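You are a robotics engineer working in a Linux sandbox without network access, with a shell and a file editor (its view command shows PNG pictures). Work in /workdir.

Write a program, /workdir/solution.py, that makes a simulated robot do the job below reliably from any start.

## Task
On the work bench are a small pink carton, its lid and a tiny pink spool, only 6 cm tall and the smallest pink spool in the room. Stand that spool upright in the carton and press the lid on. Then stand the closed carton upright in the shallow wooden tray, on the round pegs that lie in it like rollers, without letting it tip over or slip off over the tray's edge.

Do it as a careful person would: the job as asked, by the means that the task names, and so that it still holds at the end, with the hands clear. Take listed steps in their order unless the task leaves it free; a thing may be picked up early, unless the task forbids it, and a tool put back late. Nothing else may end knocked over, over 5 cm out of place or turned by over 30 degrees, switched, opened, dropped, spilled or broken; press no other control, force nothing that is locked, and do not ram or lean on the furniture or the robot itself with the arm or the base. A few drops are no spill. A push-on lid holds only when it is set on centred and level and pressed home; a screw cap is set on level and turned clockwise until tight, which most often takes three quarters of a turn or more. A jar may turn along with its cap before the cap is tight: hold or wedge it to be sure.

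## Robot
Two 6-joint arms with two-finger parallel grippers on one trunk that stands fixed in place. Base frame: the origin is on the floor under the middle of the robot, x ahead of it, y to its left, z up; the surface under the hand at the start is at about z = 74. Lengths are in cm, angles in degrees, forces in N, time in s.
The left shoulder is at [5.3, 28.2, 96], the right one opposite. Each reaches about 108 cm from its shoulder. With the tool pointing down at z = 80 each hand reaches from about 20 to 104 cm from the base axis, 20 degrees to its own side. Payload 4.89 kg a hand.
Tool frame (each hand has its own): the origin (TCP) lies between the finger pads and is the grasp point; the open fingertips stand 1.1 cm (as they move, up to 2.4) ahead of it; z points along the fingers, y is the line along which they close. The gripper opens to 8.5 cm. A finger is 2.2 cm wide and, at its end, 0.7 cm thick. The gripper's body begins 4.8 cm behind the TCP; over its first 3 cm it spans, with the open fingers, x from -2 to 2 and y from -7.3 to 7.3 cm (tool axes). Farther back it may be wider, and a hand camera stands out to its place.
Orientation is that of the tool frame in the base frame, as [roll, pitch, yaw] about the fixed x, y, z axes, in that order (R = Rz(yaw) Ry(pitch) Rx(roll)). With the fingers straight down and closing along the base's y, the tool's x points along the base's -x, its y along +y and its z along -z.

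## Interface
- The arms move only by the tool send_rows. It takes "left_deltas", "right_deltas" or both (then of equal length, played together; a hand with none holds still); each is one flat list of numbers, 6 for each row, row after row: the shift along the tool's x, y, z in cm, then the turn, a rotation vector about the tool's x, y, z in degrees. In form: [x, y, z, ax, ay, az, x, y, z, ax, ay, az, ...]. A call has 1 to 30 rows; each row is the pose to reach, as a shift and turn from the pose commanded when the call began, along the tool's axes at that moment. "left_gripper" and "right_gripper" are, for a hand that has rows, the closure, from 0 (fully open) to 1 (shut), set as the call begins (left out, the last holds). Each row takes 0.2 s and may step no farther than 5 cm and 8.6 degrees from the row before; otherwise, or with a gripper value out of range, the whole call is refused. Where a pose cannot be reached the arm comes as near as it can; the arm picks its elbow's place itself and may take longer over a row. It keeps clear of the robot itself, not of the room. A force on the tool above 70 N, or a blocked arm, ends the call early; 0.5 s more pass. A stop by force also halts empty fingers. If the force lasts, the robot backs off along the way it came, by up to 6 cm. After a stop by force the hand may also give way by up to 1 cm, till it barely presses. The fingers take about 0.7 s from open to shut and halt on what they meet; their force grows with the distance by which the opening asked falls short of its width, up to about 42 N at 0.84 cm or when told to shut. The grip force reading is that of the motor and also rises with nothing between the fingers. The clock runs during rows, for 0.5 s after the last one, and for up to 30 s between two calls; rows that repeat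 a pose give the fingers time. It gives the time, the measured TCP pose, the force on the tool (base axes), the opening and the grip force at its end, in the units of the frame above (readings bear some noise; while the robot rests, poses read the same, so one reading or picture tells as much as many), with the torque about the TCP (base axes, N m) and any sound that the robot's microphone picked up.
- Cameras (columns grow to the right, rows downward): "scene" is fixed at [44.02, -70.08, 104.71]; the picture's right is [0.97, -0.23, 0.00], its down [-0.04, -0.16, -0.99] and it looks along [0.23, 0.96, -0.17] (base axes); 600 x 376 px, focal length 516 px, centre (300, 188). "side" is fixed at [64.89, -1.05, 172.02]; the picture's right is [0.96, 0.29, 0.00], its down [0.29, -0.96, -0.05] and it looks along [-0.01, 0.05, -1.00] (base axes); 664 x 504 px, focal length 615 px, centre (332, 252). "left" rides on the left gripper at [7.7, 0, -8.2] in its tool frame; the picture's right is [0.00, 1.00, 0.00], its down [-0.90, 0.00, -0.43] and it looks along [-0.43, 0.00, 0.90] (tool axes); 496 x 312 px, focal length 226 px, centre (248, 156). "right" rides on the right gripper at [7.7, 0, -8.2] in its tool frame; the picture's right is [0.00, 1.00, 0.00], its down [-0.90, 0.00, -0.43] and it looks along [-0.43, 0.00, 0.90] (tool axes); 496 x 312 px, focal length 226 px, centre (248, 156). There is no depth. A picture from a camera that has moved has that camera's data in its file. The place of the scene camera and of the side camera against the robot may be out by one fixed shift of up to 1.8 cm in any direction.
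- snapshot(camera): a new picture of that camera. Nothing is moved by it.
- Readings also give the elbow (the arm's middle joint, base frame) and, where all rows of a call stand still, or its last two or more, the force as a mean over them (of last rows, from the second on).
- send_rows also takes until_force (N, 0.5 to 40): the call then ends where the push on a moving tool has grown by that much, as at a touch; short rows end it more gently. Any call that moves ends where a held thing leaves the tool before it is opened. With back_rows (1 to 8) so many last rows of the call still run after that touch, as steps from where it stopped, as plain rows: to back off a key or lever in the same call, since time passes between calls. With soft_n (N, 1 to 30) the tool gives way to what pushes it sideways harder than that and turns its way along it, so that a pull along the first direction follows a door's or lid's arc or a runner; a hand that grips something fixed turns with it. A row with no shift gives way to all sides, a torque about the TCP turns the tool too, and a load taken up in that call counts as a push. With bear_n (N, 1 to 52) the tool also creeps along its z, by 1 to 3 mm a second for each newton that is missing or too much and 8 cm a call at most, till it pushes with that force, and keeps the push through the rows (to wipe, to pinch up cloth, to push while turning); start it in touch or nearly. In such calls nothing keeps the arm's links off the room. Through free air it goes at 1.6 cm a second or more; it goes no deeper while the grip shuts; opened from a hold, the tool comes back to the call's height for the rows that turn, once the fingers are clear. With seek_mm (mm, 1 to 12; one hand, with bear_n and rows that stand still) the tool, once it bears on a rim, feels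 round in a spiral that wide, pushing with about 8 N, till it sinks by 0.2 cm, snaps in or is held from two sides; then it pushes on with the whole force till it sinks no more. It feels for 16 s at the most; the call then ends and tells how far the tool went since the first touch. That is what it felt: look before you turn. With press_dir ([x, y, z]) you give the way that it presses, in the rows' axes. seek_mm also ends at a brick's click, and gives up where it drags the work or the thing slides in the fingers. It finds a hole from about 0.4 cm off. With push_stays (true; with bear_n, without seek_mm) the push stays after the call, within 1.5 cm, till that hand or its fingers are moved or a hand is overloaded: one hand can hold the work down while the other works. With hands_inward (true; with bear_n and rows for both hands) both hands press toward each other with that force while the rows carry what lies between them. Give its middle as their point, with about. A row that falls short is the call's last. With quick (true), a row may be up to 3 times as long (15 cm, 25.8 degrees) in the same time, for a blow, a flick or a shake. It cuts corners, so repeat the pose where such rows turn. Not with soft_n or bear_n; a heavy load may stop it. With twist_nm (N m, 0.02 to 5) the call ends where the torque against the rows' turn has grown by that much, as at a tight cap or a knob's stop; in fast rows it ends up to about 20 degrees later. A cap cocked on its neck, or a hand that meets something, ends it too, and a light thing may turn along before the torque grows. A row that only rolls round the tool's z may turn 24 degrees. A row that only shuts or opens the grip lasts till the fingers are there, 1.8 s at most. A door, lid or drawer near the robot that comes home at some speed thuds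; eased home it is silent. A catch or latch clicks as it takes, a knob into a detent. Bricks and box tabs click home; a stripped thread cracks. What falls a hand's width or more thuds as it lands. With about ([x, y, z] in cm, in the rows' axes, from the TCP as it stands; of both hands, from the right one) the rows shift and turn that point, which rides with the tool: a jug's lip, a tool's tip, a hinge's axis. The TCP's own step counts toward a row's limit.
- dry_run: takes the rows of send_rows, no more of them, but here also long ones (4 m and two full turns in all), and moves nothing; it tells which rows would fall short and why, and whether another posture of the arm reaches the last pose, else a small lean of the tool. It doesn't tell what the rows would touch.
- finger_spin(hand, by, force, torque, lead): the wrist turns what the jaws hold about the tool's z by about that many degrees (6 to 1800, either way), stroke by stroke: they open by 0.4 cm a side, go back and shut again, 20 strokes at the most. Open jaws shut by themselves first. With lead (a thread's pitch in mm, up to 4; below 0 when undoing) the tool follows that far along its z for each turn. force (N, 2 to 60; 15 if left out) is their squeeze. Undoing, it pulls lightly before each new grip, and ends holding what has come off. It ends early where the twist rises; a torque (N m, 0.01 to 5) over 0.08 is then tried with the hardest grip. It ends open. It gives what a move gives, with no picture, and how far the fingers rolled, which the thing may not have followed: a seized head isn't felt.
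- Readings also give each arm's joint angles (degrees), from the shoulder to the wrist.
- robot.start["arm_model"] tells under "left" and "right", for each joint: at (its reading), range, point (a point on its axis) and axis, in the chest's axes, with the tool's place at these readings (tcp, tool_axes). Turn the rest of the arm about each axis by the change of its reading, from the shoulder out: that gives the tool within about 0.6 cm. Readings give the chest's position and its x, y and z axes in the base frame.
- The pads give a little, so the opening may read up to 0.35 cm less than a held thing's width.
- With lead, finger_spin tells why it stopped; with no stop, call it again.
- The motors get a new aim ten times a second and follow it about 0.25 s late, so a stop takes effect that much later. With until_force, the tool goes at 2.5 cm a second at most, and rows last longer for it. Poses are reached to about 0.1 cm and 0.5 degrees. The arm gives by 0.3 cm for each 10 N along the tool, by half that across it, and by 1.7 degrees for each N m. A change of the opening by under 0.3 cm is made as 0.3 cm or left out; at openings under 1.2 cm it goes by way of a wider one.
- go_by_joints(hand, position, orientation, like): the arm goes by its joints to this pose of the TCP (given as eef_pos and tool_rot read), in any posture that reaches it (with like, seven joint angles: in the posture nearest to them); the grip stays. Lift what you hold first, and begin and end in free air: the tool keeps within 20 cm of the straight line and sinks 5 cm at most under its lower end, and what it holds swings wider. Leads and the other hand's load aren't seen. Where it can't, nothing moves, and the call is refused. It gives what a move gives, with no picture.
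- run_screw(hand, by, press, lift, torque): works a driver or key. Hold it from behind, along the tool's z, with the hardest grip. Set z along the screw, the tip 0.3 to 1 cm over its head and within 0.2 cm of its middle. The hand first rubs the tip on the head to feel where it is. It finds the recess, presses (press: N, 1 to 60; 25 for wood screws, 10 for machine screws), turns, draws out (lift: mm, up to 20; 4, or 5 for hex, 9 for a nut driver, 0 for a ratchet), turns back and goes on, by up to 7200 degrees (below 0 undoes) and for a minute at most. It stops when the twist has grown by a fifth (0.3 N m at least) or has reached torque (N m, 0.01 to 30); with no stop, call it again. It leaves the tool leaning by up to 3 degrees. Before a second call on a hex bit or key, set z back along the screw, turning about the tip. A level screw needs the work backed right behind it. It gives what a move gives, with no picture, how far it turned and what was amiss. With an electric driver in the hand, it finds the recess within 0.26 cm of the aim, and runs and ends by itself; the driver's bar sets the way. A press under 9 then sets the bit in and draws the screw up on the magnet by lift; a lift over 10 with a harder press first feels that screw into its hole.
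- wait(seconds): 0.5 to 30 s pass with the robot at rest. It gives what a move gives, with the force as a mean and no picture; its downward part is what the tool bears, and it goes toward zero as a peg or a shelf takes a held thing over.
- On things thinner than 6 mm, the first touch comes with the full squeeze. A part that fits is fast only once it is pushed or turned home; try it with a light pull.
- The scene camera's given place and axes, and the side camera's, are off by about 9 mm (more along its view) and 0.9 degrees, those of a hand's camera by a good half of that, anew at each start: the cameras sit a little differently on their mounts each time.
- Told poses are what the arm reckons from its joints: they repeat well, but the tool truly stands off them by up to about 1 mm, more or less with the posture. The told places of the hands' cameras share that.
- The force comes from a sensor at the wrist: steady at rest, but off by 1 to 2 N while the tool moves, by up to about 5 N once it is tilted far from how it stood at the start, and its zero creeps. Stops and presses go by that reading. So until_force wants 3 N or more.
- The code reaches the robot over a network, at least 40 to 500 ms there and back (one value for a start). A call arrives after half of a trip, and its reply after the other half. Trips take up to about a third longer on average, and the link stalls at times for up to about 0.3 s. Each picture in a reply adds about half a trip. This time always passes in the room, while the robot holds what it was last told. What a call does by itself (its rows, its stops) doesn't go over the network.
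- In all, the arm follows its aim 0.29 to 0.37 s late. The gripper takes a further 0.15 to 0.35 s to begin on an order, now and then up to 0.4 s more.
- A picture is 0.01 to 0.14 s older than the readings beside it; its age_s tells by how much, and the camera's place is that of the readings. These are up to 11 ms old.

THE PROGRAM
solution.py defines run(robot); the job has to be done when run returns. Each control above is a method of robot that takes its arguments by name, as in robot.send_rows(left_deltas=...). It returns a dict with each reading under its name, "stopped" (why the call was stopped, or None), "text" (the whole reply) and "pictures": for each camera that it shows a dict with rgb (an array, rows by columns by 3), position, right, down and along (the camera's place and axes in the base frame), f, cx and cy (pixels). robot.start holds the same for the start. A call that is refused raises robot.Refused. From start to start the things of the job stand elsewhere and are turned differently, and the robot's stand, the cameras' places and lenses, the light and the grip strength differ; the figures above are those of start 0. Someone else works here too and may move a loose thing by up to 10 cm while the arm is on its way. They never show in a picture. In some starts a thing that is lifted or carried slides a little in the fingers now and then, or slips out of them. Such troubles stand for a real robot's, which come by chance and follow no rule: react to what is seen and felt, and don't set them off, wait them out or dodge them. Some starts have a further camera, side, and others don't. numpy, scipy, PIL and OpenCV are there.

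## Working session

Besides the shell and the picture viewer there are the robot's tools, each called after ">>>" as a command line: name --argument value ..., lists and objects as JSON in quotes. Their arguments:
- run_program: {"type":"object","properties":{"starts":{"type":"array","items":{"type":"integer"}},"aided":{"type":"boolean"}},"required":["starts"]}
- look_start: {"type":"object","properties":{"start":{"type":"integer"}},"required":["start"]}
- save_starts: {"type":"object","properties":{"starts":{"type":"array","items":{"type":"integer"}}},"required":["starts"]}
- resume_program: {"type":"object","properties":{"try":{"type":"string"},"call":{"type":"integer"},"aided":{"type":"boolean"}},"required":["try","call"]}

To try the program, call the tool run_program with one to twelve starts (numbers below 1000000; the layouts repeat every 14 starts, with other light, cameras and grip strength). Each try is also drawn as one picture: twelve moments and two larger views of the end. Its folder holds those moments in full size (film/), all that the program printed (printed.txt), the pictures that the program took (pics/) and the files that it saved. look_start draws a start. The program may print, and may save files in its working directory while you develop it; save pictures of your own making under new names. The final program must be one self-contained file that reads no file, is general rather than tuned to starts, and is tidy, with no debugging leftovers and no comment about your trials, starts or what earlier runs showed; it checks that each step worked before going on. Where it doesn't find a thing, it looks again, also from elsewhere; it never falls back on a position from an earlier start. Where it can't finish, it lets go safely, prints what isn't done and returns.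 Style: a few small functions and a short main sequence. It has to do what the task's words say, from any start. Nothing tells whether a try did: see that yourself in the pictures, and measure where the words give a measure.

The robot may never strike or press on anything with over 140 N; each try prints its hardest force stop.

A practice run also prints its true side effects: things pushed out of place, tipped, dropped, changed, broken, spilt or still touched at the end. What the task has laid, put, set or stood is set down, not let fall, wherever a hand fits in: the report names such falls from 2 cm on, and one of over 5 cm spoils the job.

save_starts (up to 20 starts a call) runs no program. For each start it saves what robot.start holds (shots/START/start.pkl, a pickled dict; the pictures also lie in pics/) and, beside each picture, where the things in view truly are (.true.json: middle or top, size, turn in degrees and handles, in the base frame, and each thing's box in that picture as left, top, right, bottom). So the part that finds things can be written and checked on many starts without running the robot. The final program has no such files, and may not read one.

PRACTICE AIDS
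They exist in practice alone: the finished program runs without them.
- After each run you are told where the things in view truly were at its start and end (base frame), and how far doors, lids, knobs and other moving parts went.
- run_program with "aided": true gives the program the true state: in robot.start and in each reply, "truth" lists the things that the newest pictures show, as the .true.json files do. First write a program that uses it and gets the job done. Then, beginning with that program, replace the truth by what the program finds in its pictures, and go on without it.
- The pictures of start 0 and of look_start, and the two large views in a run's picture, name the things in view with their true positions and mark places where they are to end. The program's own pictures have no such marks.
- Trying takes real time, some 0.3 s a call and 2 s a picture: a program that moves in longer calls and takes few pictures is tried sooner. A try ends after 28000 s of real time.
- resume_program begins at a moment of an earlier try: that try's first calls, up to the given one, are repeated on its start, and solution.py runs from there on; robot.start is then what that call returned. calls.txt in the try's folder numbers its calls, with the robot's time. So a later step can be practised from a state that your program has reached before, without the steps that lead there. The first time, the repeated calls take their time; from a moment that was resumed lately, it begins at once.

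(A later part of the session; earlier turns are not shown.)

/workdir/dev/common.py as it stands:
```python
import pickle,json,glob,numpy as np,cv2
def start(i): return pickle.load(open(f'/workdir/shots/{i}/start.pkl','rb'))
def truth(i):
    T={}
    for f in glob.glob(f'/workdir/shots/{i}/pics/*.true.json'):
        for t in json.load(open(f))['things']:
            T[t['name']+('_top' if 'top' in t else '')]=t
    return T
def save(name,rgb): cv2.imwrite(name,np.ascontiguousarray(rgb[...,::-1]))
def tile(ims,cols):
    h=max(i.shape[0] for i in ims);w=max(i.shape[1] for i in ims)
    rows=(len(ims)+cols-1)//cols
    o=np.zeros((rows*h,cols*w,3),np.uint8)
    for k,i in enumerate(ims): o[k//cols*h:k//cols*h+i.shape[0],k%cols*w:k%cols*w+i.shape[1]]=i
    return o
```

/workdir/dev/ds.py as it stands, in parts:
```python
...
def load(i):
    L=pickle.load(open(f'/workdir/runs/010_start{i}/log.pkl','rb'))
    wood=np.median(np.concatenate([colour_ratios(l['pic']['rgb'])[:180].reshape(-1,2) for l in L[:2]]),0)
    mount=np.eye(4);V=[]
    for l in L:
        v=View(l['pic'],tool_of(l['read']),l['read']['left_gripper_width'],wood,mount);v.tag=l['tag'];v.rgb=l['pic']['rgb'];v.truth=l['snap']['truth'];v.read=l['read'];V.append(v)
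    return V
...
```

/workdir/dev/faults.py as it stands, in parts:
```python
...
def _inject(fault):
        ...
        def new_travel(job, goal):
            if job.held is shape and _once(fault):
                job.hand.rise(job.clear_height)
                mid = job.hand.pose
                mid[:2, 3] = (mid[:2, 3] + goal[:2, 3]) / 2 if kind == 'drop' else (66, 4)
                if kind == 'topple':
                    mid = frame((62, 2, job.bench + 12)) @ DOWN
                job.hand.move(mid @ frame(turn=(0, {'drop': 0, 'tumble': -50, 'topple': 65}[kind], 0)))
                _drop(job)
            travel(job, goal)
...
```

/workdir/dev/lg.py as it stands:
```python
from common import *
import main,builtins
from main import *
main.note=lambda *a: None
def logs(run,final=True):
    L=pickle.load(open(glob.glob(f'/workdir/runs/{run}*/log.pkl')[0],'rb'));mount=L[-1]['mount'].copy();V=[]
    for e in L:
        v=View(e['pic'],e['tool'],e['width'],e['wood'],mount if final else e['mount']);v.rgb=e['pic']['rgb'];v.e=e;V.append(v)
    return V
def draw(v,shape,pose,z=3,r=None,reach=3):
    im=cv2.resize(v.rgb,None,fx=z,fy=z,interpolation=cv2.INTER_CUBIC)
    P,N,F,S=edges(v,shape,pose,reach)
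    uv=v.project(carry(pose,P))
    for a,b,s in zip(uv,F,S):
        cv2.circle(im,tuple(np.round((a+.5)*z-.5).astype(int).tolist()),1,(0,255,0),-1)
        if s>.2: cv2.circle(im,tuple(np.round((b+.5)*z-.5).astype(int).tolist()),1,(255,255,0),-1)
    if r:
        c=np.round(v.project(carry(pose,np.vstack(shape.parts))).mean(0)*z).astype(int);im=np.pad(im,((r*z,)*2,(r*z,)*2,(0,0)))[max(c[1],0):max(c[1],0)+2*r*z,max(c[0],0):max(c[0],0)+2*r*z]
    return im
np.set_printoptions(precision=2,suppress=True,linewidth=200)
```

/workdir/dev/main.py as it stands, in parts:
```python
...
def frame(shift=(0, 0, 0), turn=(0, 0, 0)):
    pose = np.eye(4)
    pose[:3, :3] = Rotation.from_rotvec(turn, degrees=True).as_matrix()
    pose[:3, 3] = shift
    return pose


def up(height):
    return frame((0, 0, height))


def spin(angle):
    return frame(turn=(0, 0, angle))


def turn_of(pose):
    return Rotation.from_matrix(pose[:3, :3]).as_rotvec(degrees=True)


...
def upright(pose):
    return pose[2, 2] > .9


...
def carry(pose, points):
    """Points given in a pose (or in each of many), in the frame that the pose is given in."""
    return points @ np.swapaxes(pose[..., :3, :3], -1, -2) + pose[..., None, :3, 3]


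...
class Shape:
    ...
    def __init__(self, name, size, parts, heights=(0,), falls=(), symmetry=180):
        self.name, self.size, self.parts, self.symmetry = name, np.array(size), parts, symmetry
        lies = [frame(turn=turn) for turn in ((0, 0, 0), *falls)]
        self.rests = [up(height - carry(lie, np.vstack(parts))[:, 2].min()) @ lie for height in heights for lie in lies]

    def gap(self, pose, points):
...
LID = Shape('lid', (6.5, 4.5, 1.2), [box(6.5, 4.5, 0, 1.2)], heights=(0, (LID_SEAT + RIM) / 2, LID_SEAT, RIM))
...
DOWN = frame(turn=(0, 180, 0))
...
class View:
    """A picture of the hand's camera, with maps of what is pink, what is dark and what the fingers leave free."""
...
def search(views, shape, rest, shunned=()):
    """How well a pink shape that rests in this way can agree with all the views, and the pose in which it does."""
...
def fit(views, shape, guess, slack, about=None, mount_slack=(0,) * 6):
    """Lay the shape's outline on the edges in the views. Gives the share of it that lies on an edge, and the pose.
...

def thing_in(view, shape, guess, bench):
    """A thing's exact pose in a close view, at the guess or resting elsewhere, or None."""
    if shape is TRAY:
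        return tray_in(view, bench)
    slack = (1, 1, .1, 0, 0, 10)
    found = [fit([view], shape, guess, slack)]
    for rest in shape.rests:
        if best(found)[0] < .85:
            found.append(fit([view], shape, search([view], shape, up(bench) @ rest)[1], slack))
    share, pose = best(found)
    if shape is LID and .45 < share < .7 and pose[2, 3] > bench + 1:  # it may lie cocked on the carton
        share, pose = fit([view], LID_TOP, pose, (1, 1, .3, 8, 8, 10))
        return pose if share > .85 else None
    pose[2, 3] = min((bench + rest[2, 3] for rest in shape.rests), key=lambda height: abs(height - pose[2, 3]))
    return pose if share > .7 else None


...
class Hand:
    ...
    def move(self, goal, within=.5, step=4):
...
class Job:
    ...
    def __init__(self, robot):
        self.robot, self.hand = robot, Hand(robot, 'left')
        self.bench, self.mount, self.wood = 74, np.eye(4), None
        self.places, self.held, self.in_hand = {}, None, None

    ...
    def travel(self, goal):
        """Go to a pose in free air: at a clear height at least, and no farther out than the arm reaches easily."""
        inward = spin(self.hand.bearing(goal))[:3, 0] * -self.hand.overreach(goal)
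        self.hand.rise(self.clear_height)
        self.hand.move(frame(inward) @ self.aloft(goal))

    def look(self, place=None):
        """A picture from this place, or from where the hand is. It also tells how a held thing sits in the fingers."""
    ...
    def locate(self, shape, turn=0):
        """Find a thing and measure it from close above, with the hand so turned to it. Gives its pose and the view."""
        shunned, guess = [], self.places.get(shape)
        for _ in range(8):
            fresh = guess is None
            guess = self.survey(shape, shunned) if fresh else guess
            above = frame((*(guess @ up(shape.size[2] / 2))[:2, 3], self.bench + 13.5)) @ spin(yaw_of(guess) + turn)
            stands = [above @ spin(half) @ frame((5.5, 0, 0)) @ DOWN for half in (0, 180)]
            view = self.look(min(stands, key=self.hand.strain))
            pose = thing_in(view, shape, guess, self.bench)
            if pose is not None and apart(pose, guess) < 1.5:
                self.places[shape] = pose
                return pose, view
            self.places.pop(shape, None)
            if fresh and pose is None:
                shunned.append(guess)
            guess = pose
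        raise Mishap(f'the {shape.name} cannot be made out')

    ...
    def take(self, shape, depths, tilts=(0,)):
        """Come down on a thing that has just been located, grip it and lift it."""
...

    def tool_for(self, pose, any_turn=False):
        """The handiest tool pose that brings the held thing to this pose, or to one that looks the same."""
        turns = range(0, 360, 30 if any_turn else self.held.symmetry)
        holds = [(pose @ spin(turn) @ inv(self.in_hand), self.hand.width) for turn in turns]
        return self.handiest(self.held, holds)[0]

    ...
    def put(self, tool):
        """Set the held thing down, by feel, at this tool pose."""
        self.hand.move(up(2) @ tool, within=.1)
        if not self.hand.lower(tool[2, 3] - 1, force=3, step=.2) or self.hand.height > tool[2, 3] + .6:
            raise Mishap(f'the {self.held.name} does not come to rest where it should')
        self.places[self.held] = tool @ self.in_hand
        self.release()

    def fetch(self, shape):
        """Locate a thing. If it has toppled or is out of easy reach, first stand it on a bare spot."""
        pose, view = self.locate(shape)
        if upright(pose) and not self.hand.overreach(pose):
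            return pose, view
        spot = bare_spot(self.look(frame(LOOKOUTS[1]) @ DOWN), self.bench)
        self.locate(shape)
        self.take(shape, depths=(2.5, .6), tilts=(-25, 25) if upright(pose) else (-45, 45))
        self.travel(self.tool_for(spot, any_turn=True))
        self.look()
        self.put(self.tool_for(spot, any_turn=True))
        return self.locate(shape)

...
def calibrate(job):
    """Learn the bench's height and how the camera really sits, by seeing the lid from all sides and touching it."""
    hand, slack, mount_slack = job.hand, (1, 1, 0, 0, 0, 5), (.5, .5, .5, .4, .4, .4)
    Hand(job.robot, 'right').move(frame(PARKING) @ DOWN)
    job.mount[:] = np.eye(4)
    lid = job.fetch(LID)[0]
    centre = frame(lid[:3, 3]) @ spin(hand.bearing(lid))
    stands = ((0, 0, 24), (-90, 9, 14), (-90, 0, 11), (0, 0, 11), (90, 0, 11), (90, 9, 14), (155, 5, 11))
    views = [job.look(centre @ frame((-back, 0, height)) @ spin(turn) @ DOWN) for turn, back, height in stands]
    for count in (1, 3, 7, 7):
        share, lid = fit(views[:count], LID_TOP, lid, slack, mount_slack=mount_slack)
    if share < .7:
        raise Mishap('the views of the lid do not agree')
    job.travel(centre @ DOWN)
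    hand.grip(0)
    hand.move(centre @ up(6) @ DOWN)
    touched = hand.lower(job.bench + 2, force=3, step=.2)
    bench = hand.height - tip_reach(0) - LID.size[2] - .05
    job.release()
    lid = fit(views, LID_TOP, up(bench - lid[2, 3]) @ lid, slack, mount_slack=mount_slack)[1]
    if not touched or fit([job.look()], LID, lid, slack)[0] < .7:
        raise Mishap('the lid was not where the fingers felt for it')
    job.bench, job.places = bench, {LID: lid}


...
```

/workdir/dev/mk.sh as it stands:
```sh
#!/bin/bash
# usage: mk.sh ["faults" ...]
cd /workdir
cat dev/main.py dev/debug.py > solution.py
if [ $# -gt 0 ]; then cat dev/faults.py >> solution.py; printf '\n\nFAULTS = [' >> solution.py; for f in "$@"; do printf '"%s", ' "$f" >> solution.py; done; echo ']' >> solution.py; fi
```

>>> run_program --starts '[29,33,31,35]'

```text
start 29: the program ran to its end; ended at 320 s after 206 calls; force stops 0; side effects: yarn spool tipped; label box tipped; label box was dropped, not set down; picture: runs/018_start29/film.png
truly, at the start (base frame, cm): yarn spool middle [62.6, 4.2, 76.8], turned -17.0 degrees; label box top [48.8, -16.3, 74.4], turned 165.0 degrees; label box middle [48.8, -16.3, 77.4], turned 165.0 degrees; peg tray top [81.5, 17.5, 74.5], turned -90.0 degrees; pencil middle [80.0, -31.5, 74.4], turned -2.0 degrees; old warp slip middle [76.5, -22.5, 74.0], its own corners [[73.3, -15.9, 74.0], [72.2, -28.5, 74.0], [79.7, -29.2, 74.0], [80.8, -16.5, 74.0]], 100% lying open; box lid middle [60.0, -13.0, 74.6], turned -90.0 degrees; woven sample middle [82.7, -45.2, 74.1], its own corners [[72.1, -34.4, 74.2], [72.6, -56.1, 74.1], [92.6, -55.7, 74.1], [92.1, -34.0, 74.1]], 100% lying open; start ring middle [72.8, 28.7, 74.3],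 turned -90.0 degrees; warp card middle [76.0, -8.0, 74.0], turned -86.0 degrees; zero key middle [79.2, 6.9, 77.5], slid to -0.0 (shut 0.0, open 0.4); spare peg middle [81.5, 20.3, 75.3], turned -90.0 degrees
truly, at the end (base frame, cm): yarn spool middle [71.2, 3.9, 75.8], turned -36.0 degrees; label box top [69.1, 1.6, 77.0], turned 143.0 degrees; label box middle [70.9, 4.0, 77.1], turned 143.0 degrees; peg tray top [81.5, 17.5, 74.5], turned -90.0 degrees; box lid middle [72.7, 6.4, 77.3], turned 143.0 degrees; zero key middle [79.2, 6.9, 77.5], slid to -0.0 (shut 0.0, open 0.4); count key middle [79.2, 3.5, 77.5], slid to -0.0 (shut 0.0, open 0.4); end counter middle [78.0, 5.0, 75.7], turned -90.0 degrees; spare peg middle [81.5, 14.3, 75.3], turned -90.0 degrees; spare peg middle [81.5, 17.3, 75.3], turned -90.0 degrees; peg tray middle [81.5, 17.5, 75.4], turned -90.0 degrees; spare peg middle [81.5, 20.3, 75.3], turned -90.0 degrees; warp card middle [76.0, -8.0, 74.0], turned -86.0 degrees; start ring middle [72.8, 28.7, 74.3], turned -90.0 degrees; warp cone middle [100.0, 22.0, 82.0], turned -90.0 degrees; old warp slip middle [76.5, -22.5, 74.0], its own corners [[73.3, -15.9, 74.0], [72.2, -28.5, 74.0], [79.7, -29.2, 74.0], [80.8, -16.5, 74.0]], 100% lying open
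truly, parts that move: zero key slides from 0 (shut) to 4 (open) mm: -0 at the start, -0 to -0 on the way, -0 at the end; count key slides from 0 (shut) to 4 (open) mm: -0 at the start, -0 to -0 on the way, -0 at the end; tool drawer slides from 0 (shut) to 300 (open) mm: 0 at the start, 0 to 0 on the way, 0 at the end; shuttle drawer slides from 0 (shut) to 300 (open) mm: 0 at the start, 0 to 0 on the way, 0 at the end
FAULTS tumble:closed
calibrate: the lid is nowhere to be seen
stand_carton: the closed carton is not held as it should be
stand_carton: the fingers met something on the way to the closed carton
stand_carton: the fingers met something on the way to the closed carton
stand_carton: the fingers met something on the way to the closed carton
Not done: stand the carton on the pegs

start 33: the program ran to its end; ended at 217 s after 155 calls; force stops 0; side effects: none; picture: runs/018_start33/film.png
truly, at the start (base frame, cm): yarn spool middle [62.9, 36.6, 76.8], turned 18.0 degrees; label box top [74.9, 3.6, 74.4], turned -74.0 degrees; label box middle [74.9, 3.6, 77.4], turned -74.0 degrees; peg tray top [86.5, 17.5, 74.5], turned -90.0 degrees; box lid middle [65.0, -13.0, 74.6], turned -90.0 degrees; start ring middle [77.8, 28.7, 74.3], turned -90.0 degrees; spare peg middle [86.5, 20.3, 75.3], turned -90.0 degrees; spare peg middle [86.5, 17.3, 75.3], turned -90.0 degrees; peg tray middle [86.5, 17.5, 75.4], turned -90.0 degrees; spare peg middle [86.5, 14.3, 75.3], turned -90.0 degrees; warp card middle [81.0, -8.0, 74.0], turned -86.0 degrees; old warp slip middle [81.5, -22.5, 74.0], its own corners [[78.3, -15.9, 74.0], [77.2, -28.5, 74.0], [84.7, -29.2, 74.0], [85.8, -16.5, 74.0]], 100% lying open; zero key middle [84.2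, 6.9, 77.5], slid to -0.0 (shut 0.0, open 0.4); shuttle drawer middle [68.6, 30.7, 62.6], slid to 0.0 (shut 0.0, open 30.0); warp yarn middle [91.9, 46.5, 74.2]; end counter middle [83.0, 5.0, 75.7], turned -90.0 degrees
truly, at the end (base frame, cm): yarn spool middle [86.6, 18.8, 79.3], turned -167.0 degrees; label box top [86.5, 18.7, 76.4], turned -179.0 degrees; label box middle [86.5, 18.7, 79.4], turned -179.0 degrees; peg tray top [86.5, 17.5, 74.5], turned -90.0 degrees; box lid middle [86.5, 18.7, 82.4], turned 180.0 degrees; zero key middle [84.2, 6.9, 77.5], slid to -0.0 (shut 0.0, open 0.4); count key middle [84.2, 3.5, 77.5], slid to -0.0 (shut 0.0, open 0.4); spare peg middle [86.5, 14.3, 75.3], turned -90.0 degrees; spare peg middle [86.5, 17.3, 75.3], turned -90.0 degrees; peg tray middle [86.5, 17.5, 75.4], turned -90.0 degrees; spare peg middle [86.5, 20.3, 75.3], turned -90.0 degrees; end counter middle [83.0, 5.0, 75.7], turned -90.0 degrees; warp cone middle [105.0, 22.0, 82.0], turned -90.0 degrees; start ring middle [77.8, 28.7, 74.3], turned -90.0 degrees; warp card middle [81.0, -8.0, 74.0], turned -86.0 degrees; yarn cone middle [117.0, 7.5, 81.0], turned -90.0 degrees
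truly, parts that move: zero key slides from 0 (shut) to 4 (open) mm: -0 at the start, -0 to -0 on the way, -0 at the end; shuttle drawer slides from 0 (shut) to 300 (open) mm: 0 at the start, 0 to 0 on the way, 0 at the end; count key slides from 0 (shut) to 4 (open) mm: -0 at the start, -0 to -0 on the way, -0 at the end; tool drawer slides from 0 (shut) to 300 (open) mm: 0 at the start, 0 to 0 on the way, 0 at the end
FAULTS late:lid
close_carton: the lid is not held as it should be
Done.

start 31: the program ran to its end; ended at 198 s after 118 calls; force stops 0; side effects: yarn spool tipped; picture: runs/018_start31/film.png
truly, at the start (base frame, cm): yarn spool middle [59.5, 18.3, 76.8], turned -9.0 degrees; label box top [65.4, -2.3, 74.4], turned 44.0 degrees; label box middle [65.4, -2.3, 77.4], turned 44.0 degrees; peg tray top [86.5, 17.5, 74.5], turned -90.0 degrees; box lid middle [65.0, -13.0, 74.6], turned -90.0 degrees; start ring middle [77.8, 28.7, 74.3], turned -90.0 degrees; spare peg middle [86.5, 20.3, 75.3], turned -90.0 degrees; spare peg middle [86.5, 17.3, 75.3], turned -90.0 degrees; old warp slip middle [81.5, -22.5, 74.0], its own corners [[78.3, -15.9, 74.0], [77.2, -28.5, 74.0], [84.7, -29.2, 74.0], [85.8, -16.5, 74.0]], 100% lying open; peg tray middle [86.5, 17.5, 75.4], turned -90.0 degrees; spare peg middle [86.5, 14.3, 75.3], turned -90.0 degrees; warp card middle [81.0, -8.0, 74.0], turned -86.0 degrees; zero key middle [84.2, 6.9, 77.5], slid to -0.0 (shut 0.0, open 0.4)
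truly, at the end (base frame, cm): yarn spool middle [60.0, 2.8, 75.4], turned -86.0 degrees; label box top [66.4, -3.8, 74.4], turned 49.0 degrees; label box middle [66.4, -3.8, 77.4], turned 49.0 degrees; peg tray top [86.5, 17.5, 74.5], turned -90.0 degrees; box lid middle [65.1, -12.9, 74.6], turned -90.0 degrees; count key middle [84.2, 3.5, 77.5], slid to -0.0 (shut 0.0, open 0.4); zero key middle [84.2, 6.9, 77.5], slid to -0.0 (shut 0.0, open 0.4); end counter middle [83.0, 5.0, 75.7], turned -90.0 degrees; warp card middle [81.0, -8.0, 74.0], turned -86.0 degrees; spare peg middle [86.5, 14.3, 75.3], turned -90.0 degrees; spare peg middle [86.5, 17.3, 75.3], turned -90.0 degrees; peg tray middle [86.5, 17.5, 75.4], turned -90.0 degrees; spare peg middle [86.5, 20.3, 75.3], turned -90.0 degrees; start ring middle [77.8, 28.7, 74.3], turned -90.0 degrees; old warp slip middle [81.5, -22.5, 74.0], its own corners [[78.3, -15.9, 74.0], [77.2, -28.5, 74.0], [84.7, -29.2, 74.0], [85.8, -16.5, 74.0]], 100% lying open
truly, parts that move: zero key slides from 0 (shut) to 4 (open) mm: -0 at the start, -0 to -0 on the way, -0 at the end; count key slides from 0 (shut) to 4 (open) mm: -0 at the start, -0 to -0 on the way, -0 at the end; tool drawer slides from 0 (shut) to 300 (open) mm: 0 at the start, 0 to 0 on the way, 0 at the end; shuttle drawer slides from 0 (shut) to 300 (open) mm: 0 at the start, 0 to 0 on the way, 0 at the end
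FAULTS topple:spool
stand_spool: a pose is out of reach
stand_spool: the fingers met something on the way to the spool
stand_spool: the fingers met something on the way to the spool
stand_spool: the fingers met something on the way to the spool
Not done: stand the spool in the carton, press the lid on, stand the carton on the pegs

start 35: the program ran to its end; ended at 390 s after 221 calls; force stops 0; side effects: none; picture: runs/018_start35/film.png
truly, at the start (base frame, cm): yarn spool middle [57.1, 5.5, 76.8], turned 172.0 degrees; label box top [48.9, -9.8, 74.4], turned -26.0 degrees; label box middle [48.9, -9.8, 77.4], turned -26.0 degrees; peg tray top [81.5, 17.5, 74.5], turned -90.0 degrees; pencil middle [80.0, -31.5, 74.4], turned -2.0 degrees; old warp slip middle [76.5, -22.5, 74.0], its own corners [[73.3, -15.9, 74.0], [72.2, -28.5, 74.0], [79.7, -29.2, 74.0], [80.8, -16.5, 74.0]], 100% lying open; start ring middle [72.8, 28.7, 74.3], turned -90.0 degrees; zero key middle [79.2, 6.9, 77.5], slid to -0.0 (shut 0.0, open 0.4); box lid middle [60.0, -13.0, 74.6], turned -90.0 degrees; count key middle [79.2, 3.5, 77.5], slid to -0.0 (shut 0.0, open 0.4); end counter middle [78.0, 5.0, 75.7], turned -90.0 degrees; spare peg middle [81.5, 17.3, 75.3], turned -90.0 degrees; spare peg middle [81.5, 14.3, 75.3], turned -90.0 degrees; spare peg middle [81.5, 20.3, 75.3], turned -90.0 degrees; peg tray middle [81.5, 17.5, 75.4], turned -90.0 degrees; woven sample middle [82.7, -45.2, 74.1], its own corners [[72.1, -34.4, 74.2], [72.6, -56.1, 74.1], [92.6, -55.7, 74.1], [92.1, -34.0, 74.1]], 100% lying open
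truly, at the end (base frame, cm): yarn spool middle [81.3, 17.2, 79.3], turned -14.0 degrees; label box top [81.4, 18.5, 76.4], turned 180.0 degrees; label box middle [81.4, 18.5, 79.4], turned 180.0 degrees; peg tray top [81.5, 17.5, 74.5], turned -90.0 degrees; box lid middle [81.4, 18.5, 82.4], turned 180.0 degrees; zero key middle [79.2, 6.9, 77.5], slid to -0.0 (shut 0.0, open 0.4); count key middle [79.2, 3.5, 77.5], slid to -0.0 (shut 0.0, open 0.4); spare peg middle [81.5, 14.3, 75.3], turned -90.0 degrees; spare peg middle [81.5, 17.3, 75.3], turned -90.0 degrees; peg tray middle [81.5, 17.5, 75.4], turned -90.0 degrees; spare peg middle [81.5, 20.3, 75.3], turned -90.0 degrees; end counter middle [78.0, 5.0, 75.7], turned -90.0 degrees; warp cone middle [100.0, 22.0, 82.0], turned -90.0 degrees; start ring middle [72.8, 28.7, 74.3], turned -90.0 degrees; warp card middle [76.0, -8.0, 74.0], turned -86.0 degrees; yarn cone middle [112.0, 7.5, 81.0], turned -90.0 degrees
truly, parts that move: zero key slides from 0 (shut) to 4 (open) mm: -0 at the start, -0 to -0 on the way, -0 at the end; count key slides from 0 (shut) to 4 (open) mm: -0 at the start, -0 to -0 on the way, -0 at the end; shuttle drawer slides from 0 (shut) to 300 (open) mm: 0 at the start, 0 to 0 on the way, 0 at the end
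FAULTS topple:spool topple:closed
stand_spool: a pose is out of reach
stand_carton: the closed carton is not held as it should be
Done.
```

```bash
cd /workdir; head -60 runs/018_start29/notes.txt | cut -c1-120; echo ......; grep -E "^##|^thing|^took|^bare|^lower" runs/018_start29/notes.txt | tail -22 | cut -c1-120;  echo ......; grep -E "^##|^thing|^took|^bare|^lower" runs/018_start31/notes.txt | tail -24 | cut -c1-120;  echo ......; grep -E "^##|^thing|^took|^bare|^lower" runs/018_start35/notes.txt | tail -42 | cut -c1-120
```

```text
-- look 0 t 3.7 [60.0, 24.01, 107.92, -0.1, -1.0]
-- look 1 t 6.0 [59.99, 2.0, 108.09, -0.1, -1.0]
-- look 2 t 8.4 [60.17, -19.99, 107.92, 0.4, -1.0]
   search lid 3 0.7 [59.5, -12.5, 74.0, -0.0, 1.0]
   search lid 3 0.44 [49.5, -15.5, 80.3, 90.0, 1.0]
-- look 3 t 11.0 [65.12, -12.57, 87.58, -0.1, -1.0]
   fit lid 1 0.64 [59.91, -12.97, 73.63, -0.9, 1.0]
   search lid 1 0.91 [60.0, -13.0, 74.0, -0.0, 1.0]
   fit lid 1 0.65 [59.91, -12.97, 73.64, -0.97, 1.0]
   search lid 1 0.47 [59.0, -12.0, 80.3, 90.0, 1.0]
   fit lid 1 0.36 [59.17, -11.07, 80.29, 89.42, 1.0]
   search lid 1 0.51 [59.0, -11.5, 79.8, 90.0, 1.0]
   fit lid 1 0.49 [59.13, -11.16, 79.55, 89.45, 1.0]
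   search lid 1 0.46 [59.0, -12.0, 80.8, 90.0, 1.0]
   fit lid 1 0.33 [59.19, -11.01, 80.8, 89.37, 1.0]
thing lid None
-- look 4 t 14.2 [59.91, 24.11, 107.85, -0.1, -1.0]
-- look 5 t 16.6 [60.08, 1.92, 107.9, -0.1, -1.0]
-- look 6 t 18.8 [59.96, -19.94, 108.03, -0.1, -1.0]
   search lid 3 0.7 [48.5, -16.0, 74.0, 75.0, 1.0]
   search lid 3 0.44 [49.5, -15.5, 80.3, 90.0, 1.0]
-- look 7 t 22.9 [47.19, -21.33, 87.45, -104.9, -1.0]
   fit lid 1 0.51 [49.06, -16.51, 74.0, 74.75, 1.0]
   search lid 1 0.66 [49.5, -15.5, 74.0, 165.0, 1.0]
   fit lid 1 0.45 [49.77, -15.68, 74.0, 164.49, 1.0]
   search lid 1 0.64 [49.0, -16.5, 80.3, 75.0, 1.0]
   fit lid 1 0.39 [49.14, -16.78, 80.3, 74.6, 1.0]
   search lid 1 0.69 [49.0, -16.5, 79.8, 75.0, 1.0]
   fit lid 1 0.4 [49.1, -16.75, 79.8, 74.54, 1.0]
   search lid 1 0.55 [50.0, -16.5, 80.8, 150.0, 1.0]
   fit lid 1 0.35 [50.41, -16.12, 80.78, 164.37, 1.0]
thing lid None
-- look 8 t 26.8 [59.89, 24.12, 107.82, 0.1, -1.0]
-- look 9 t 29.1 [59.97, 1.95, 107.92, 0.2, -1.0]
-- look 10 t 31.5 [59.98, -19.99, 108.05, -0.1, -1.0]
   search lid 3 0.41 [63.5, 5.0, 74.0, 75.0, 1.0]
   search lid 3 0.38 [104.0, 7.0, 80.3, 105.0, 1.0]
-- look 11 t 33.5 [47.99, -13.94, 105.94, -0.1, -1.0]
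   search lid 4 0.42 [63.5, 5.0, 74.0, 75.0, 1.0]
   search lid 4 0.28 [38.5, -16.0, 80.3, 105.0, 1.0]
-- look 12 t 36.3 [47.9, 18.04, 105.86, -0.1, -1.0]
   search lid 5 0.42 [63.5, 5.0, 74.0, 60.0, 1.0]
   search lid 5 0.32 [48.0, -13.0, 80.3, 90.0, 1.0]
-- look 13 t 39.5 [65.95, 45.96, 108.01, 0.3, -1.0]
   search lid 6 0.41 [63.5, 5.0, 74.0, 60.0, 1.0]
   search lid 6 0.32 [48.0, -13.0, 80.3, 90.0, 1.0]
-- look 14 t 43.4 [80.0, 18.07, 108.04, -0.2, -1.0]
   search lid 7 0.41 [63.5, 5.0, 74.0, 60.0, 1.0]
   search lid 7 0.3 [104.5, 9.0, 80.3, 30.0, 1.0]
-- look 15 t 45.8 [73.97, -5.08, 105.99, -0.2, -1.0]
   search lid 8 0.39 [63.5, 5.0, 74.0, 60.0, 1.0]
   search lid 8 0.29 [104.5, 7.0, 80.3, 90.0, 1.0]
## calibrate: the lid is nowhere to be seen
-- look 16 t 56.5 [59.94, 23.81, 107.85, 0.3, -1.0]
-- look 17 t 58.9 [59.93, 2.05, 108.16, 0.3, -1.0]
-- look 18 t 61.9 [59.89, -19.94, 108.04, -0.2, -1.0]
   search lid 3 0.7 [59.5, -12.5, 74.0, -0.0, 1.0]
   search lid 3 0.48 [49.0, -16.0, 80.3, 75.0, 1.0]
-- look 19 t 65.2 [65.06, -12.58, 87.56, -0.2, -1.0]
   fit lid 1 0.76 [59.92, -12.99, 73.62, -0.36, 1.0]
......
lower 4 to 80.45 False 80.45 w 6.53 None
took closed carton 4.49 [48.82, -16.6, 84.43, -105.2, -1.0]
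## FAULT drop closed carton [65.9, 4.09, 89.15, -104.85, -0.64]
## stand_carton: the closed carton is not held as it should be
thing closed carton None
thing closed carton [68.83, 1.29, 76.89, 52.66, 0.04]
thing closed carton [68.85, 1.31, 76.89, 52.83, 0.04]
bare [58.5, 16.0, 73.89, -0.0, 1.0]
thing closed carton [68.86, 1.31, 76.89, 52.82, 0.04]
lower 4 to 78.41 True 79.32 w 6.49 stopped in row 19 (left hand): the force on the tool changed by as much as was asked;
## stand_carton: the fingers met something on the way to the closed carton
thing closed carton [68.84, 1.32, 76.89, 52.69, 0.04]
bare [58.5, 16.0, 73.89, -0.0, 1.0]
thing closed carton [68.85, 1.33, 76.89, 52.65, 0.04]
lower 4 to 78.41 True 79.3 w 6.49 stopped in row 18 (left hand): the force on the tool changed by as much as was asked; 
## stand_carton: the fingers met something on the way to the closed carton
thing closed carton [68.84, 1.33, 76.89, 52.62, 0.04]
bare [58.5, 16.0, 73.89, -0.0, 1.0]
thing closed carton [68.85, 1.32, 76.89, 52.81, 0.04]
lower 4 to 78.41 True 79.35 w 6.49 stopped in row 18 (left hand): the force on the tool changed by as much as was asked;
## stand_carton: the fingers met something on the way to the closed carton
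## Not done: stand the carton on the pegs
......
lower 4 to 81.27 False 81.25 w 4.84 None
took spool 2.8 [59.4, 18.38, 85.27, -3.4, -1.0]
## stand_spool: a pose is out of reach
lower 3 to 74.03 True 81.08 w 2.76 stopped in row 18 (left hand): the force on the tool changed by as much as was asked;
thing carton [65.55, -2.54, 74.03, 135.4, 1.0]
thing spool [57.07, 2.77, 75.63, 3.83, 0.0]
thing spool [57.12, 2.67, 75.63, 4.44, 0.0]
bare [65.0, 17.0, 74.03, -0.0, 1.0]
thing spool [57.1, 2.66, 75.63, 4.35, 0.0]
lower 4 to 76.93 True 80.78 w 4.84 stopped in row 16 (left hand): the force on the tool changed by as much as was asked;
## stand_spool: the fingers met something on the way to the spool
thing carton [65.88, -3.11, 74.03, 136.97, 1.0]
thing spool [57.11, 2.71, 75.63, 4.08, 0.0]
bare [65.0, 17.0, 74.03, -0.0, 1.0]
thing spool [57.11, 2.67, 75.63, 4.24, 0.0]
lower 4 to 76.93 True 80.31 w 4.84 stopped in row 17 (left hand): the force on the tool changed by as much as was asked;
## stand_spool: the fingers met something on the way to the spool
thing carton [66.09, -3.43, 74.03, 137.64, 1.0]
thing spool [57.12, 2.7, 75.63, 3.1, 0.0]
bare [65.0, 17.0, 74.03, -0.0, 1.0]
thing spool [57.12, 2.66, 75.63, 4.86, 0.0]
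lower 4 to 76.93 True 80.11 w 4.84 stopped in row 18 (left hand): the force on the tool changed by as much as was asked;
## stand_spool: the fingers met something on the way to the spool
## Not done: stand the spool in the carton, press the lid on, stand the carton on the pegs
......
## stand_spool: a pose is out of reach
thing carton [48.9, -9.73, 73.98, 64.56, 1.0]
thing spool [58.16, 2.21, 75.58, 3.21, 0.0]
thing spool [58.25, 2.17, 75.58, 3.71, 0.0]
bare [58.5, 17.0, 73.98, -0.0, 1.0]
thing spool [58.22, 2.17, 75.58, 3.33, 0.0]
lower 4 to 76.88 False 76.92 w 4.8 None
took spool 2.76 [65.08, 2.52, 80.84, 3.69, -0.71]
lower 3 to 80.02 True 80.98 w 2.76 stopped in row 14 (left hand): the force on the tool changed by as much as was asked;
thing spool [58.62, 16.93, 73.98, -1.94, 1.0]
lower 4 to 81.22 False 81.24 w 4.84 None
took spool 2.72 [58.63, 16.94, 85.22, -1.8, -1.0]
thing carton [48.97, -9.73, 73.98, 65.06, 1.0]
lower 3 to 82.63 False 82.66 w 2.72 None
thing carton [48.93, -9.75, 73.98, 64.76, 1.0]
thing lid [59.97, -12.99, 73.98, 0.12, 1.0]
lower 4 to 76.39 False 76.4 w 6.52 None
took lid 4.48 [59.97, -12.96, 80.33, 0.2, -1.0]
thing carton [48.88, -9.75, 73.98, 64.36, 1.0]
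lower 4 to 81.78 True 82.24 w 4.48 stopped in row 11 (left hand): the force on the tool changed by as much as was asked;
lower 12 to 81.24 True 82.13 w 4.48 stopped in row 5 (left hand): the force on the tool changed by as much as was asked;
lower 30 to 80.55 True 83.33 w 0.0 stopped in row 11 (left hand): the force on the tool changed by as much as was asked;
thing closed carton [48.97, -9.8, 73.98, 64.18, 1.0]
lower 4 to 80.54 False 80.47 w 6.57 None
took closed carton 4.48 [49.0, -9.8, 84.55, 64.1, -1.0]
## FAULT drop closed carton [61.61, 1.84, 86.13, 1.55, -0.45]
## stand_carton: the closed carton is not held as it should be
thing closed carton None
thing closed carton [58.62, 1.79, 76.98, -2.22, 0.04]
thing closed carton [58.63, 1.8, 76.98, -2.34, 0.04]
bare [58.5, 17.0, 73.98, -0.0, 1.0]
thing closed carton [58.65, 1.78, 76.98, -2.34, 0.04]
lower 4 to 78.5 False 78.51 w 6.52 None
took closed carton 4.52 [66.62, 1.54, 82.42, -2.07, -0.73]
lower 3 to 81.24 True 82.11 w 4.52 stopped in row 13 (left hand): the force on the tool changed by as much as was asked;
thing closed carton [58.5, 16.99, 73.98, -0.08, 1.0]
lower 4 to 80.54 False 80.57 w 6.52 None
took closed carton 4.48 [58.4, 17.02, 84.5, -0.4, -1.0]
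thing tray [81.33, 17.57, 73.98, 0.16, 1.0]
lower 3 to 81.65 True 82.6 w 4.48 stopped in row 14 (left hand): the force on the tool changed by as much as was asked; 
thing closed carton [81.32, 18.63, 75.98, -90.19, 1.0]
## Done.
```

```bash
cd /workdir; cat > /tmp/t.py <<'E'
import sys; sys.path.insert(0,'/workdir/dev')
from lg import *
import os
for d in sorted(glob.glob('/workdir/runs/01[2-8]_*/log.pkl')):
    L=pickle.load(open(d,'rb'))
    if len(L)<5: continue
    k=next(i for i,e in enumerate(L) if e['tool'][2,3]<90)
    e=L[k]; v=View(e['pic'],e['tool'],e['width'],e['wood'],np.eye(4))
    g=search([v],LID,up(74))[1]
    out=[]
    for sl in ((1,1,.1,0,0,10),(1,1,.5,0,0,10),(1,1,1,0,0,10),(1,1,1,1,1,10)):
        s,p=fit([v],LID,g,sl); out+= [round(s,2),round(p[2,3]-74,2)]
    m=L[-1]['mount']
    print(d.split('/')[-2],np.array(out),m[:3,3],turn_of(m))
E
python3 /tmp/t.py
```

```text
012_start21 [0.91 0.21 0.91 0.45 0.91 0.46 0.93 0.46] [ 0.34 -0.31  0.13] [-0.47  0.11 -0.46]
012_start22 [1.   0.28 1.   0.6  1.   0.62 1.   0.63] [-0.06 -0.2   0.57] [-0.28 -0.02 -0.23]
012_start23 [ 0.99 -0.14  1.   -0.43  1.   -0.46  1.   -0.45] [-0.07  0.37 -0.21] [-0.77  0.22 -0.31]
012_start24 [ 0.86 -0.08  0.91 -0.17  0.89 -0.18  0.9  -0.18] [-0.24  0.03 -0.27] [-0.32  0.41  0.09]
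012_start25 [0.96 0.19 0.94 0.37 0.94 0.39 0.94 0.38] [-0.02 -0.34  0.07] [-0.32  0.31 -0.13]
012_start26 [1.   0.05 1.   0.15 1.   0.16 1.   0.16] [ 0.04 -0.59 -0.11] [-0.23  0.31 -0.04]
012_start27 [ 0.69 -0.05  0.7  -0.83  0.7  -0.87  0.7  -0.86] [-0.24  0.56 -0.99] [-0.21  0.19 -0.67]
012_start28 [0.57 0.2  0.89 0.88 0.89 0.89 0.88 0.89] [-0.3  -0.22  0.73] [-0.83  0.25 -0.55]
013_start29 [ 0.57 -0.04  0.88 -1.2   0.87 -1.25  0.87 -1.26] [-0.16  0.51 -1.03] [-0.06  0.38 -0.29]
013_start30 [ 0.92 -0.17  1.   -0.46  1.   -0.48  1.   -0.48] [-0.36  0.75  0.09] [-0.35 -0.48 -0.34]
013_start31 [0.99 0.13 0.97 0.26 0.97 0.27 0.97 0.28] [-0.21 -0.2   0.24] [ 0.36 -0.09  0.04]
013_start32 [ 1.   -0.07  1.   -0.14  1.   -0.15  1.   -0.15] [ 0.3  -0.4  -0.15] [-0.14  0.68  0.24]
013_start33 [ 1.   -0.26  1.   -0.64  1.   -0.67  1.   -0.67] [-0.46 -0.01 -0.66] [ 0.12 -0.1   0.11]
013_start34 [ 1.   -0.23  1.   -0.61  1.   -0.65  1.   -0.65] [ 0.03 -0.3  -0.56] [ 0.06 -0.22  0.01]
013_start35 [ 0.92 -0.25  0.92 -0.52  0.94 -0.53  0.94 -0.52] [-0.24  0.03 -0.49] [-0.36 -0.67 -0.06]
013_start36 [0.93 0.13 0.94 0.24 0.92 0.25 0.93 0.25] [0.44 0.52 0.6 ] [-0.15 -0.07  0.09]
013_start37 [ 0.98 -0.04  0.98 -0.07  0.98 -0.07  0.99 -0.08] [ 0.26  0.14 -0.05] [0.18 0.01 0.02]
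013_start38 [1.   0.17 1.   0.31 1.   0.34 1.   0.36] [0.19 0.19 0.51] [ 0.63 -0.14  0.08]
013_start39 [0.66 0.3  1.   1.18 1.   1.23 1.   1.23] [ 0.74 -0.    1.58] [-0.13 -0.07  0.02]
013_start40 [1.   0.11 1.   0.24 1.   0.24 1.   0.25] [-0.07  0.1   0.49] [ 0.09  0.22 -0.16]
014_start31 [1.   0.24 1.   0.31 1.   0.31 1.   0.31] [-0.22 -0.21  0.18] [ 0.31 -0.11  0.2 ]
014_start32 [1.   0.02 1.   0.04 1.   0.04 1.   0.04] [ 0.34 -0.46 -0.21] [-0.3   0.57  0.27]
014_start37 [ 1.   -0.07  1.   -0.09  1.   -0.09  1.   -0.09] [ 0.3   0.15 -0.07] [ 0.2  -0.05  0.  ]
015_start30 [ 1.   -0.19  1.   -0.26  1.   -0.26  1.   -0.26] [-0.37  0.7   0.07] [-0.47 -0.45 -0.39]
015_start32 [1.   0.04 1.   0.06 1.   0.06 1.   0.06] [ 0.34 -0.43 -0.2 ] [-0.23  0.58  0.25]
015_start36 [1.   0.16 1.   0.22 1.   0.23 1.   0.23] [0.39 0.53 0.6 ] [-0.13  0.07  0.02]
016_start29 [ 0.75 -0.39  1.   -1.21  1.   -1.23  1.   -1.23] [-0.12  0.45 -1.04] [-0.18  0.3  -0.23]
016_start30 [ 1.   -0.19  1.   -0.25  1.   -0.25  1.   -0.25] [-0.38  0.68  0.06] [-0.55 -0.43 -0.39]
016_start33 [ 1.   -0.38  1.   -0.59  1.   -0.6   1.   -0.6 ] [-0.45 -0.01 -0.67] [ 0.1  -0.12  0.16]
016_start34 [ 1.   -0.3   1.   -0.43  1.   -0.45  1.   -0.44] [ 0.04 -0.22 -0.58] [ 0.25 -0.23 -0.05]
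018_start29 [ 0.65 -0.36  1.   -1.24  1.   -1.27  1.   -1.27] [-0.14  0.5  -1.01] [-0.03  0.33 -0.24]
018_start31 [1.   0.23 1.   0.3  1.   0.31 1.   0.3 ] [-0.21 -0.18  0.2 ] [ 0.37 -0.12  0.2 ]
018_start33 [ 1.   -0.36  1.   -0.57  1.   -0.58  1.   -0.58] [-0.48 -0.01 -0.67] [ 0.12 -0.04  0.14]
018_start35 [ 1.   -0.33  1.   -0.5   1.   -0.51  1.   -0.5 ] [-0.25  0.04 -0.46] [-0.35 -0.65 -0.04]
```

```bash
cd /workdir; cat > /tmp/t.py <<'E'
import sys; sys.path.insert(0,'/workdir/dev')
from lg import *
ims=[]
for r in ('012_start27','012_start28','013_start29','012_start24'):
    L=pickle.load(open(f'/workdir/runs/{r}/log.pkl','rb'))
    k=next(i for i,e in enumerate(L) if e['tool'][2,3]<90)
    e=L[k]; v=View(e['pic'],e['tool'],e['width'],e['wood'],np.eye(4)); v.rgb=e['pic']['rgb']
    g=search([v],LID,up(74))[1]
    s,p=fit([v],LID,g,(1,1,1,0,0,10)); s2,p2=fit([v],LID,p,(1,1,1,0,0,10)); print(s,p[:3,3],s2,p2[:3,3])
    ims.append(draw(v,LID,p,r=60)[:360,:360])
save('/tmp/a.png',np.hstack(ims))
E
python3 /tmp/t.py
```

```text
0.7012987012987013 [ 65.22 -17.96  73.13] 0.7012987012987013 [ 65.22 -17.97  73.12]
0.8928571428571429 [ 70.39 -12.85  74.89] 0.9047619047619048 [ 70.38 -12.84  74.91]
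0.8666666666666667 [ 59.9  -13.05  72.75] 0.8533333333333334 [ 59.9  -13.06  72.72]
0.8860759493670886 [ 65.19 -12.97  73.82] 0.9113924050632911 [ 65.19 -12.97  73.82]
```

View /tmp/a.png

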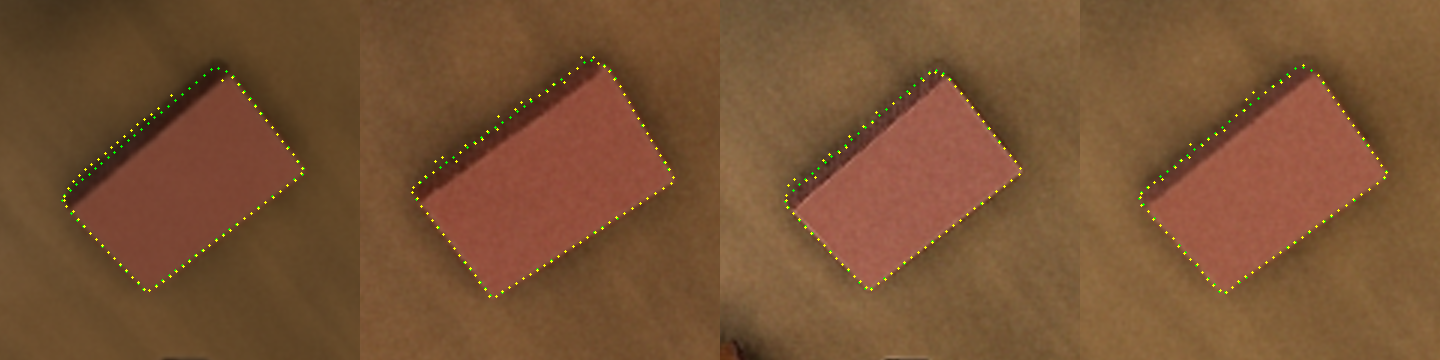

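```bash
cd /workdir; python3 - <<'E'
p='/workdir/dev/main.py'; s=open(p).read()
def rep(a,b):
    global s
    assert s.count(a)==1,a
    s=s.replace(a,b)
rep('''        lies = [frame(turn=turn) for turn in ((0, 0, 0), *falls)]
        self.rests = [up(height - carry(lie, np.vstack(parts))[:, 2].min()) @ lie for height in heights for lie in lies]
''','''        self.rests = [up(height) @ self.resting(turn) for height in heights for turn in ((0, 0, 0), *falls)]

    def resting(self, turn):
        """The pose in which the thing, so turned, rests on the origin."""
        points = carry(frame(turn=turn), np.vstack(self.parts))
        return frame((*-points[:, :2].mean(0), -points[:, 2].min()), turn)
''')
rep('''def thing_in(view, shape, guess, bench):
    """A thing's exact pose in a close view, at the guess or resting elsewhere, or None."""''','''def thing_in(view, shape, guess, bench, doubt):
    """A thing's exact pose in a close view, at the guess or elsewhere, or None. doubt is how unsure heights are."""''')
rep("slack = (1, 1, .1, 0, 0, 10)\n    found = [fit","slack = (1, 1, doubt, 0, 0, 10)\n    found = [fit")
rep("self.bench, self.mount, self.wood = 74, np.eye(4), None","self.bench, self.doubt, self.mount, self.wood = 74, 1, np.eye(4), None")
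rep("thing_in(view, shape, guess, self.bench)","thing_in(view, shape, guess, self.bench, self.doubt)")
rep("job.bench, job.places = bench, {LID: lid}","job.bench, job.doubt, job.places = bench, .1, {LID: lid}")
rep('''    def tool_for(self, pose, any_turn=False):
        """The handiest tool pose that brings the held thing to this pose, or to one that looks the same."""
        turns = range(0, 360, 30 if any_turn else self.held.symmetry)
        holds = [(pose @ spin(turn) @ inv(self.in_hand), self.hand.width) for turn in turns]
''','''    def tool_for(self, *poses):
        """The handiest tool pose that brings the held thing to one of these poses, or to one that looks the same."""
        turns = range(0, 360, self.held.symmetry)
        holds = [(pose @ spin(turn) @ inv(self.in_hand), self.hand.width) for pose in poses for turn in turns]
''')
rep('''    def fetch(self, shape):''','''    def shift(self, shape, spot, depths, tilts, lie=(0, 0, 0)):
        """Take a thing and set it on this spot, facing any way: upright, or turned from upright by `lie`."""
        poses = [spot @ spin(turn) @ shape.resting(lie) for turn in range(0, 360, 30)]
        self.take(shape, depths, tilts)
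        self.travel(self.tool_for(*poses))
        self.look()
        self.put(self.tool_for(*poses))
        return self.locate(shape)

    def fetch(self, shape):''')
rep('''        self.locate(shape)
        self.take(shape, depths=(2.5, .6), tilts=(-25, 25) if upright(pose) else (-45, 45))
        self.travel(self.tool_for(spot, any_turn=True))
        self.look()
        self.put(self.tool_for(spot, any_turn=True))
        return self.locate(shape)
''','''        pose = self.locate(shape)[0]
        if upright(pose):
            return self.shift(shape, spot, depths=(2.5, .6), tilts=(-25, 25))
        self.shift(shape, spot, depths=(shape.size[2] / 2,), tilts=(-90, 90), lie=turn_of(pose))
        return self.shift(shape, spot, depths=(2.5, .6), tilts=(-45, 45))
''')
open(p,'w').write(s)
p='/workdir/dev/faults.py'; s=open(p).read()
s=s.replace("'topple': 65","'topple': 55")
s=s.replace("mid = frame((62, 2, job.bench + 12)) @ DOWN","mid = frame((62, 2, job.bench + 12)) @ DOWN\n                    job.hand.move(mid @ frame(turn=(0, 55, 0)))\n                    mid = up(-5) @ mid")
open(p,'w').write(s)
E
awk 'length>120' dev/main.py; dev/mk.sh "29=tumble:closed" "31=topple:spool" "38=topple:spool topple:closed"  "39=topple:closed"
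```

```text
(no output)
```

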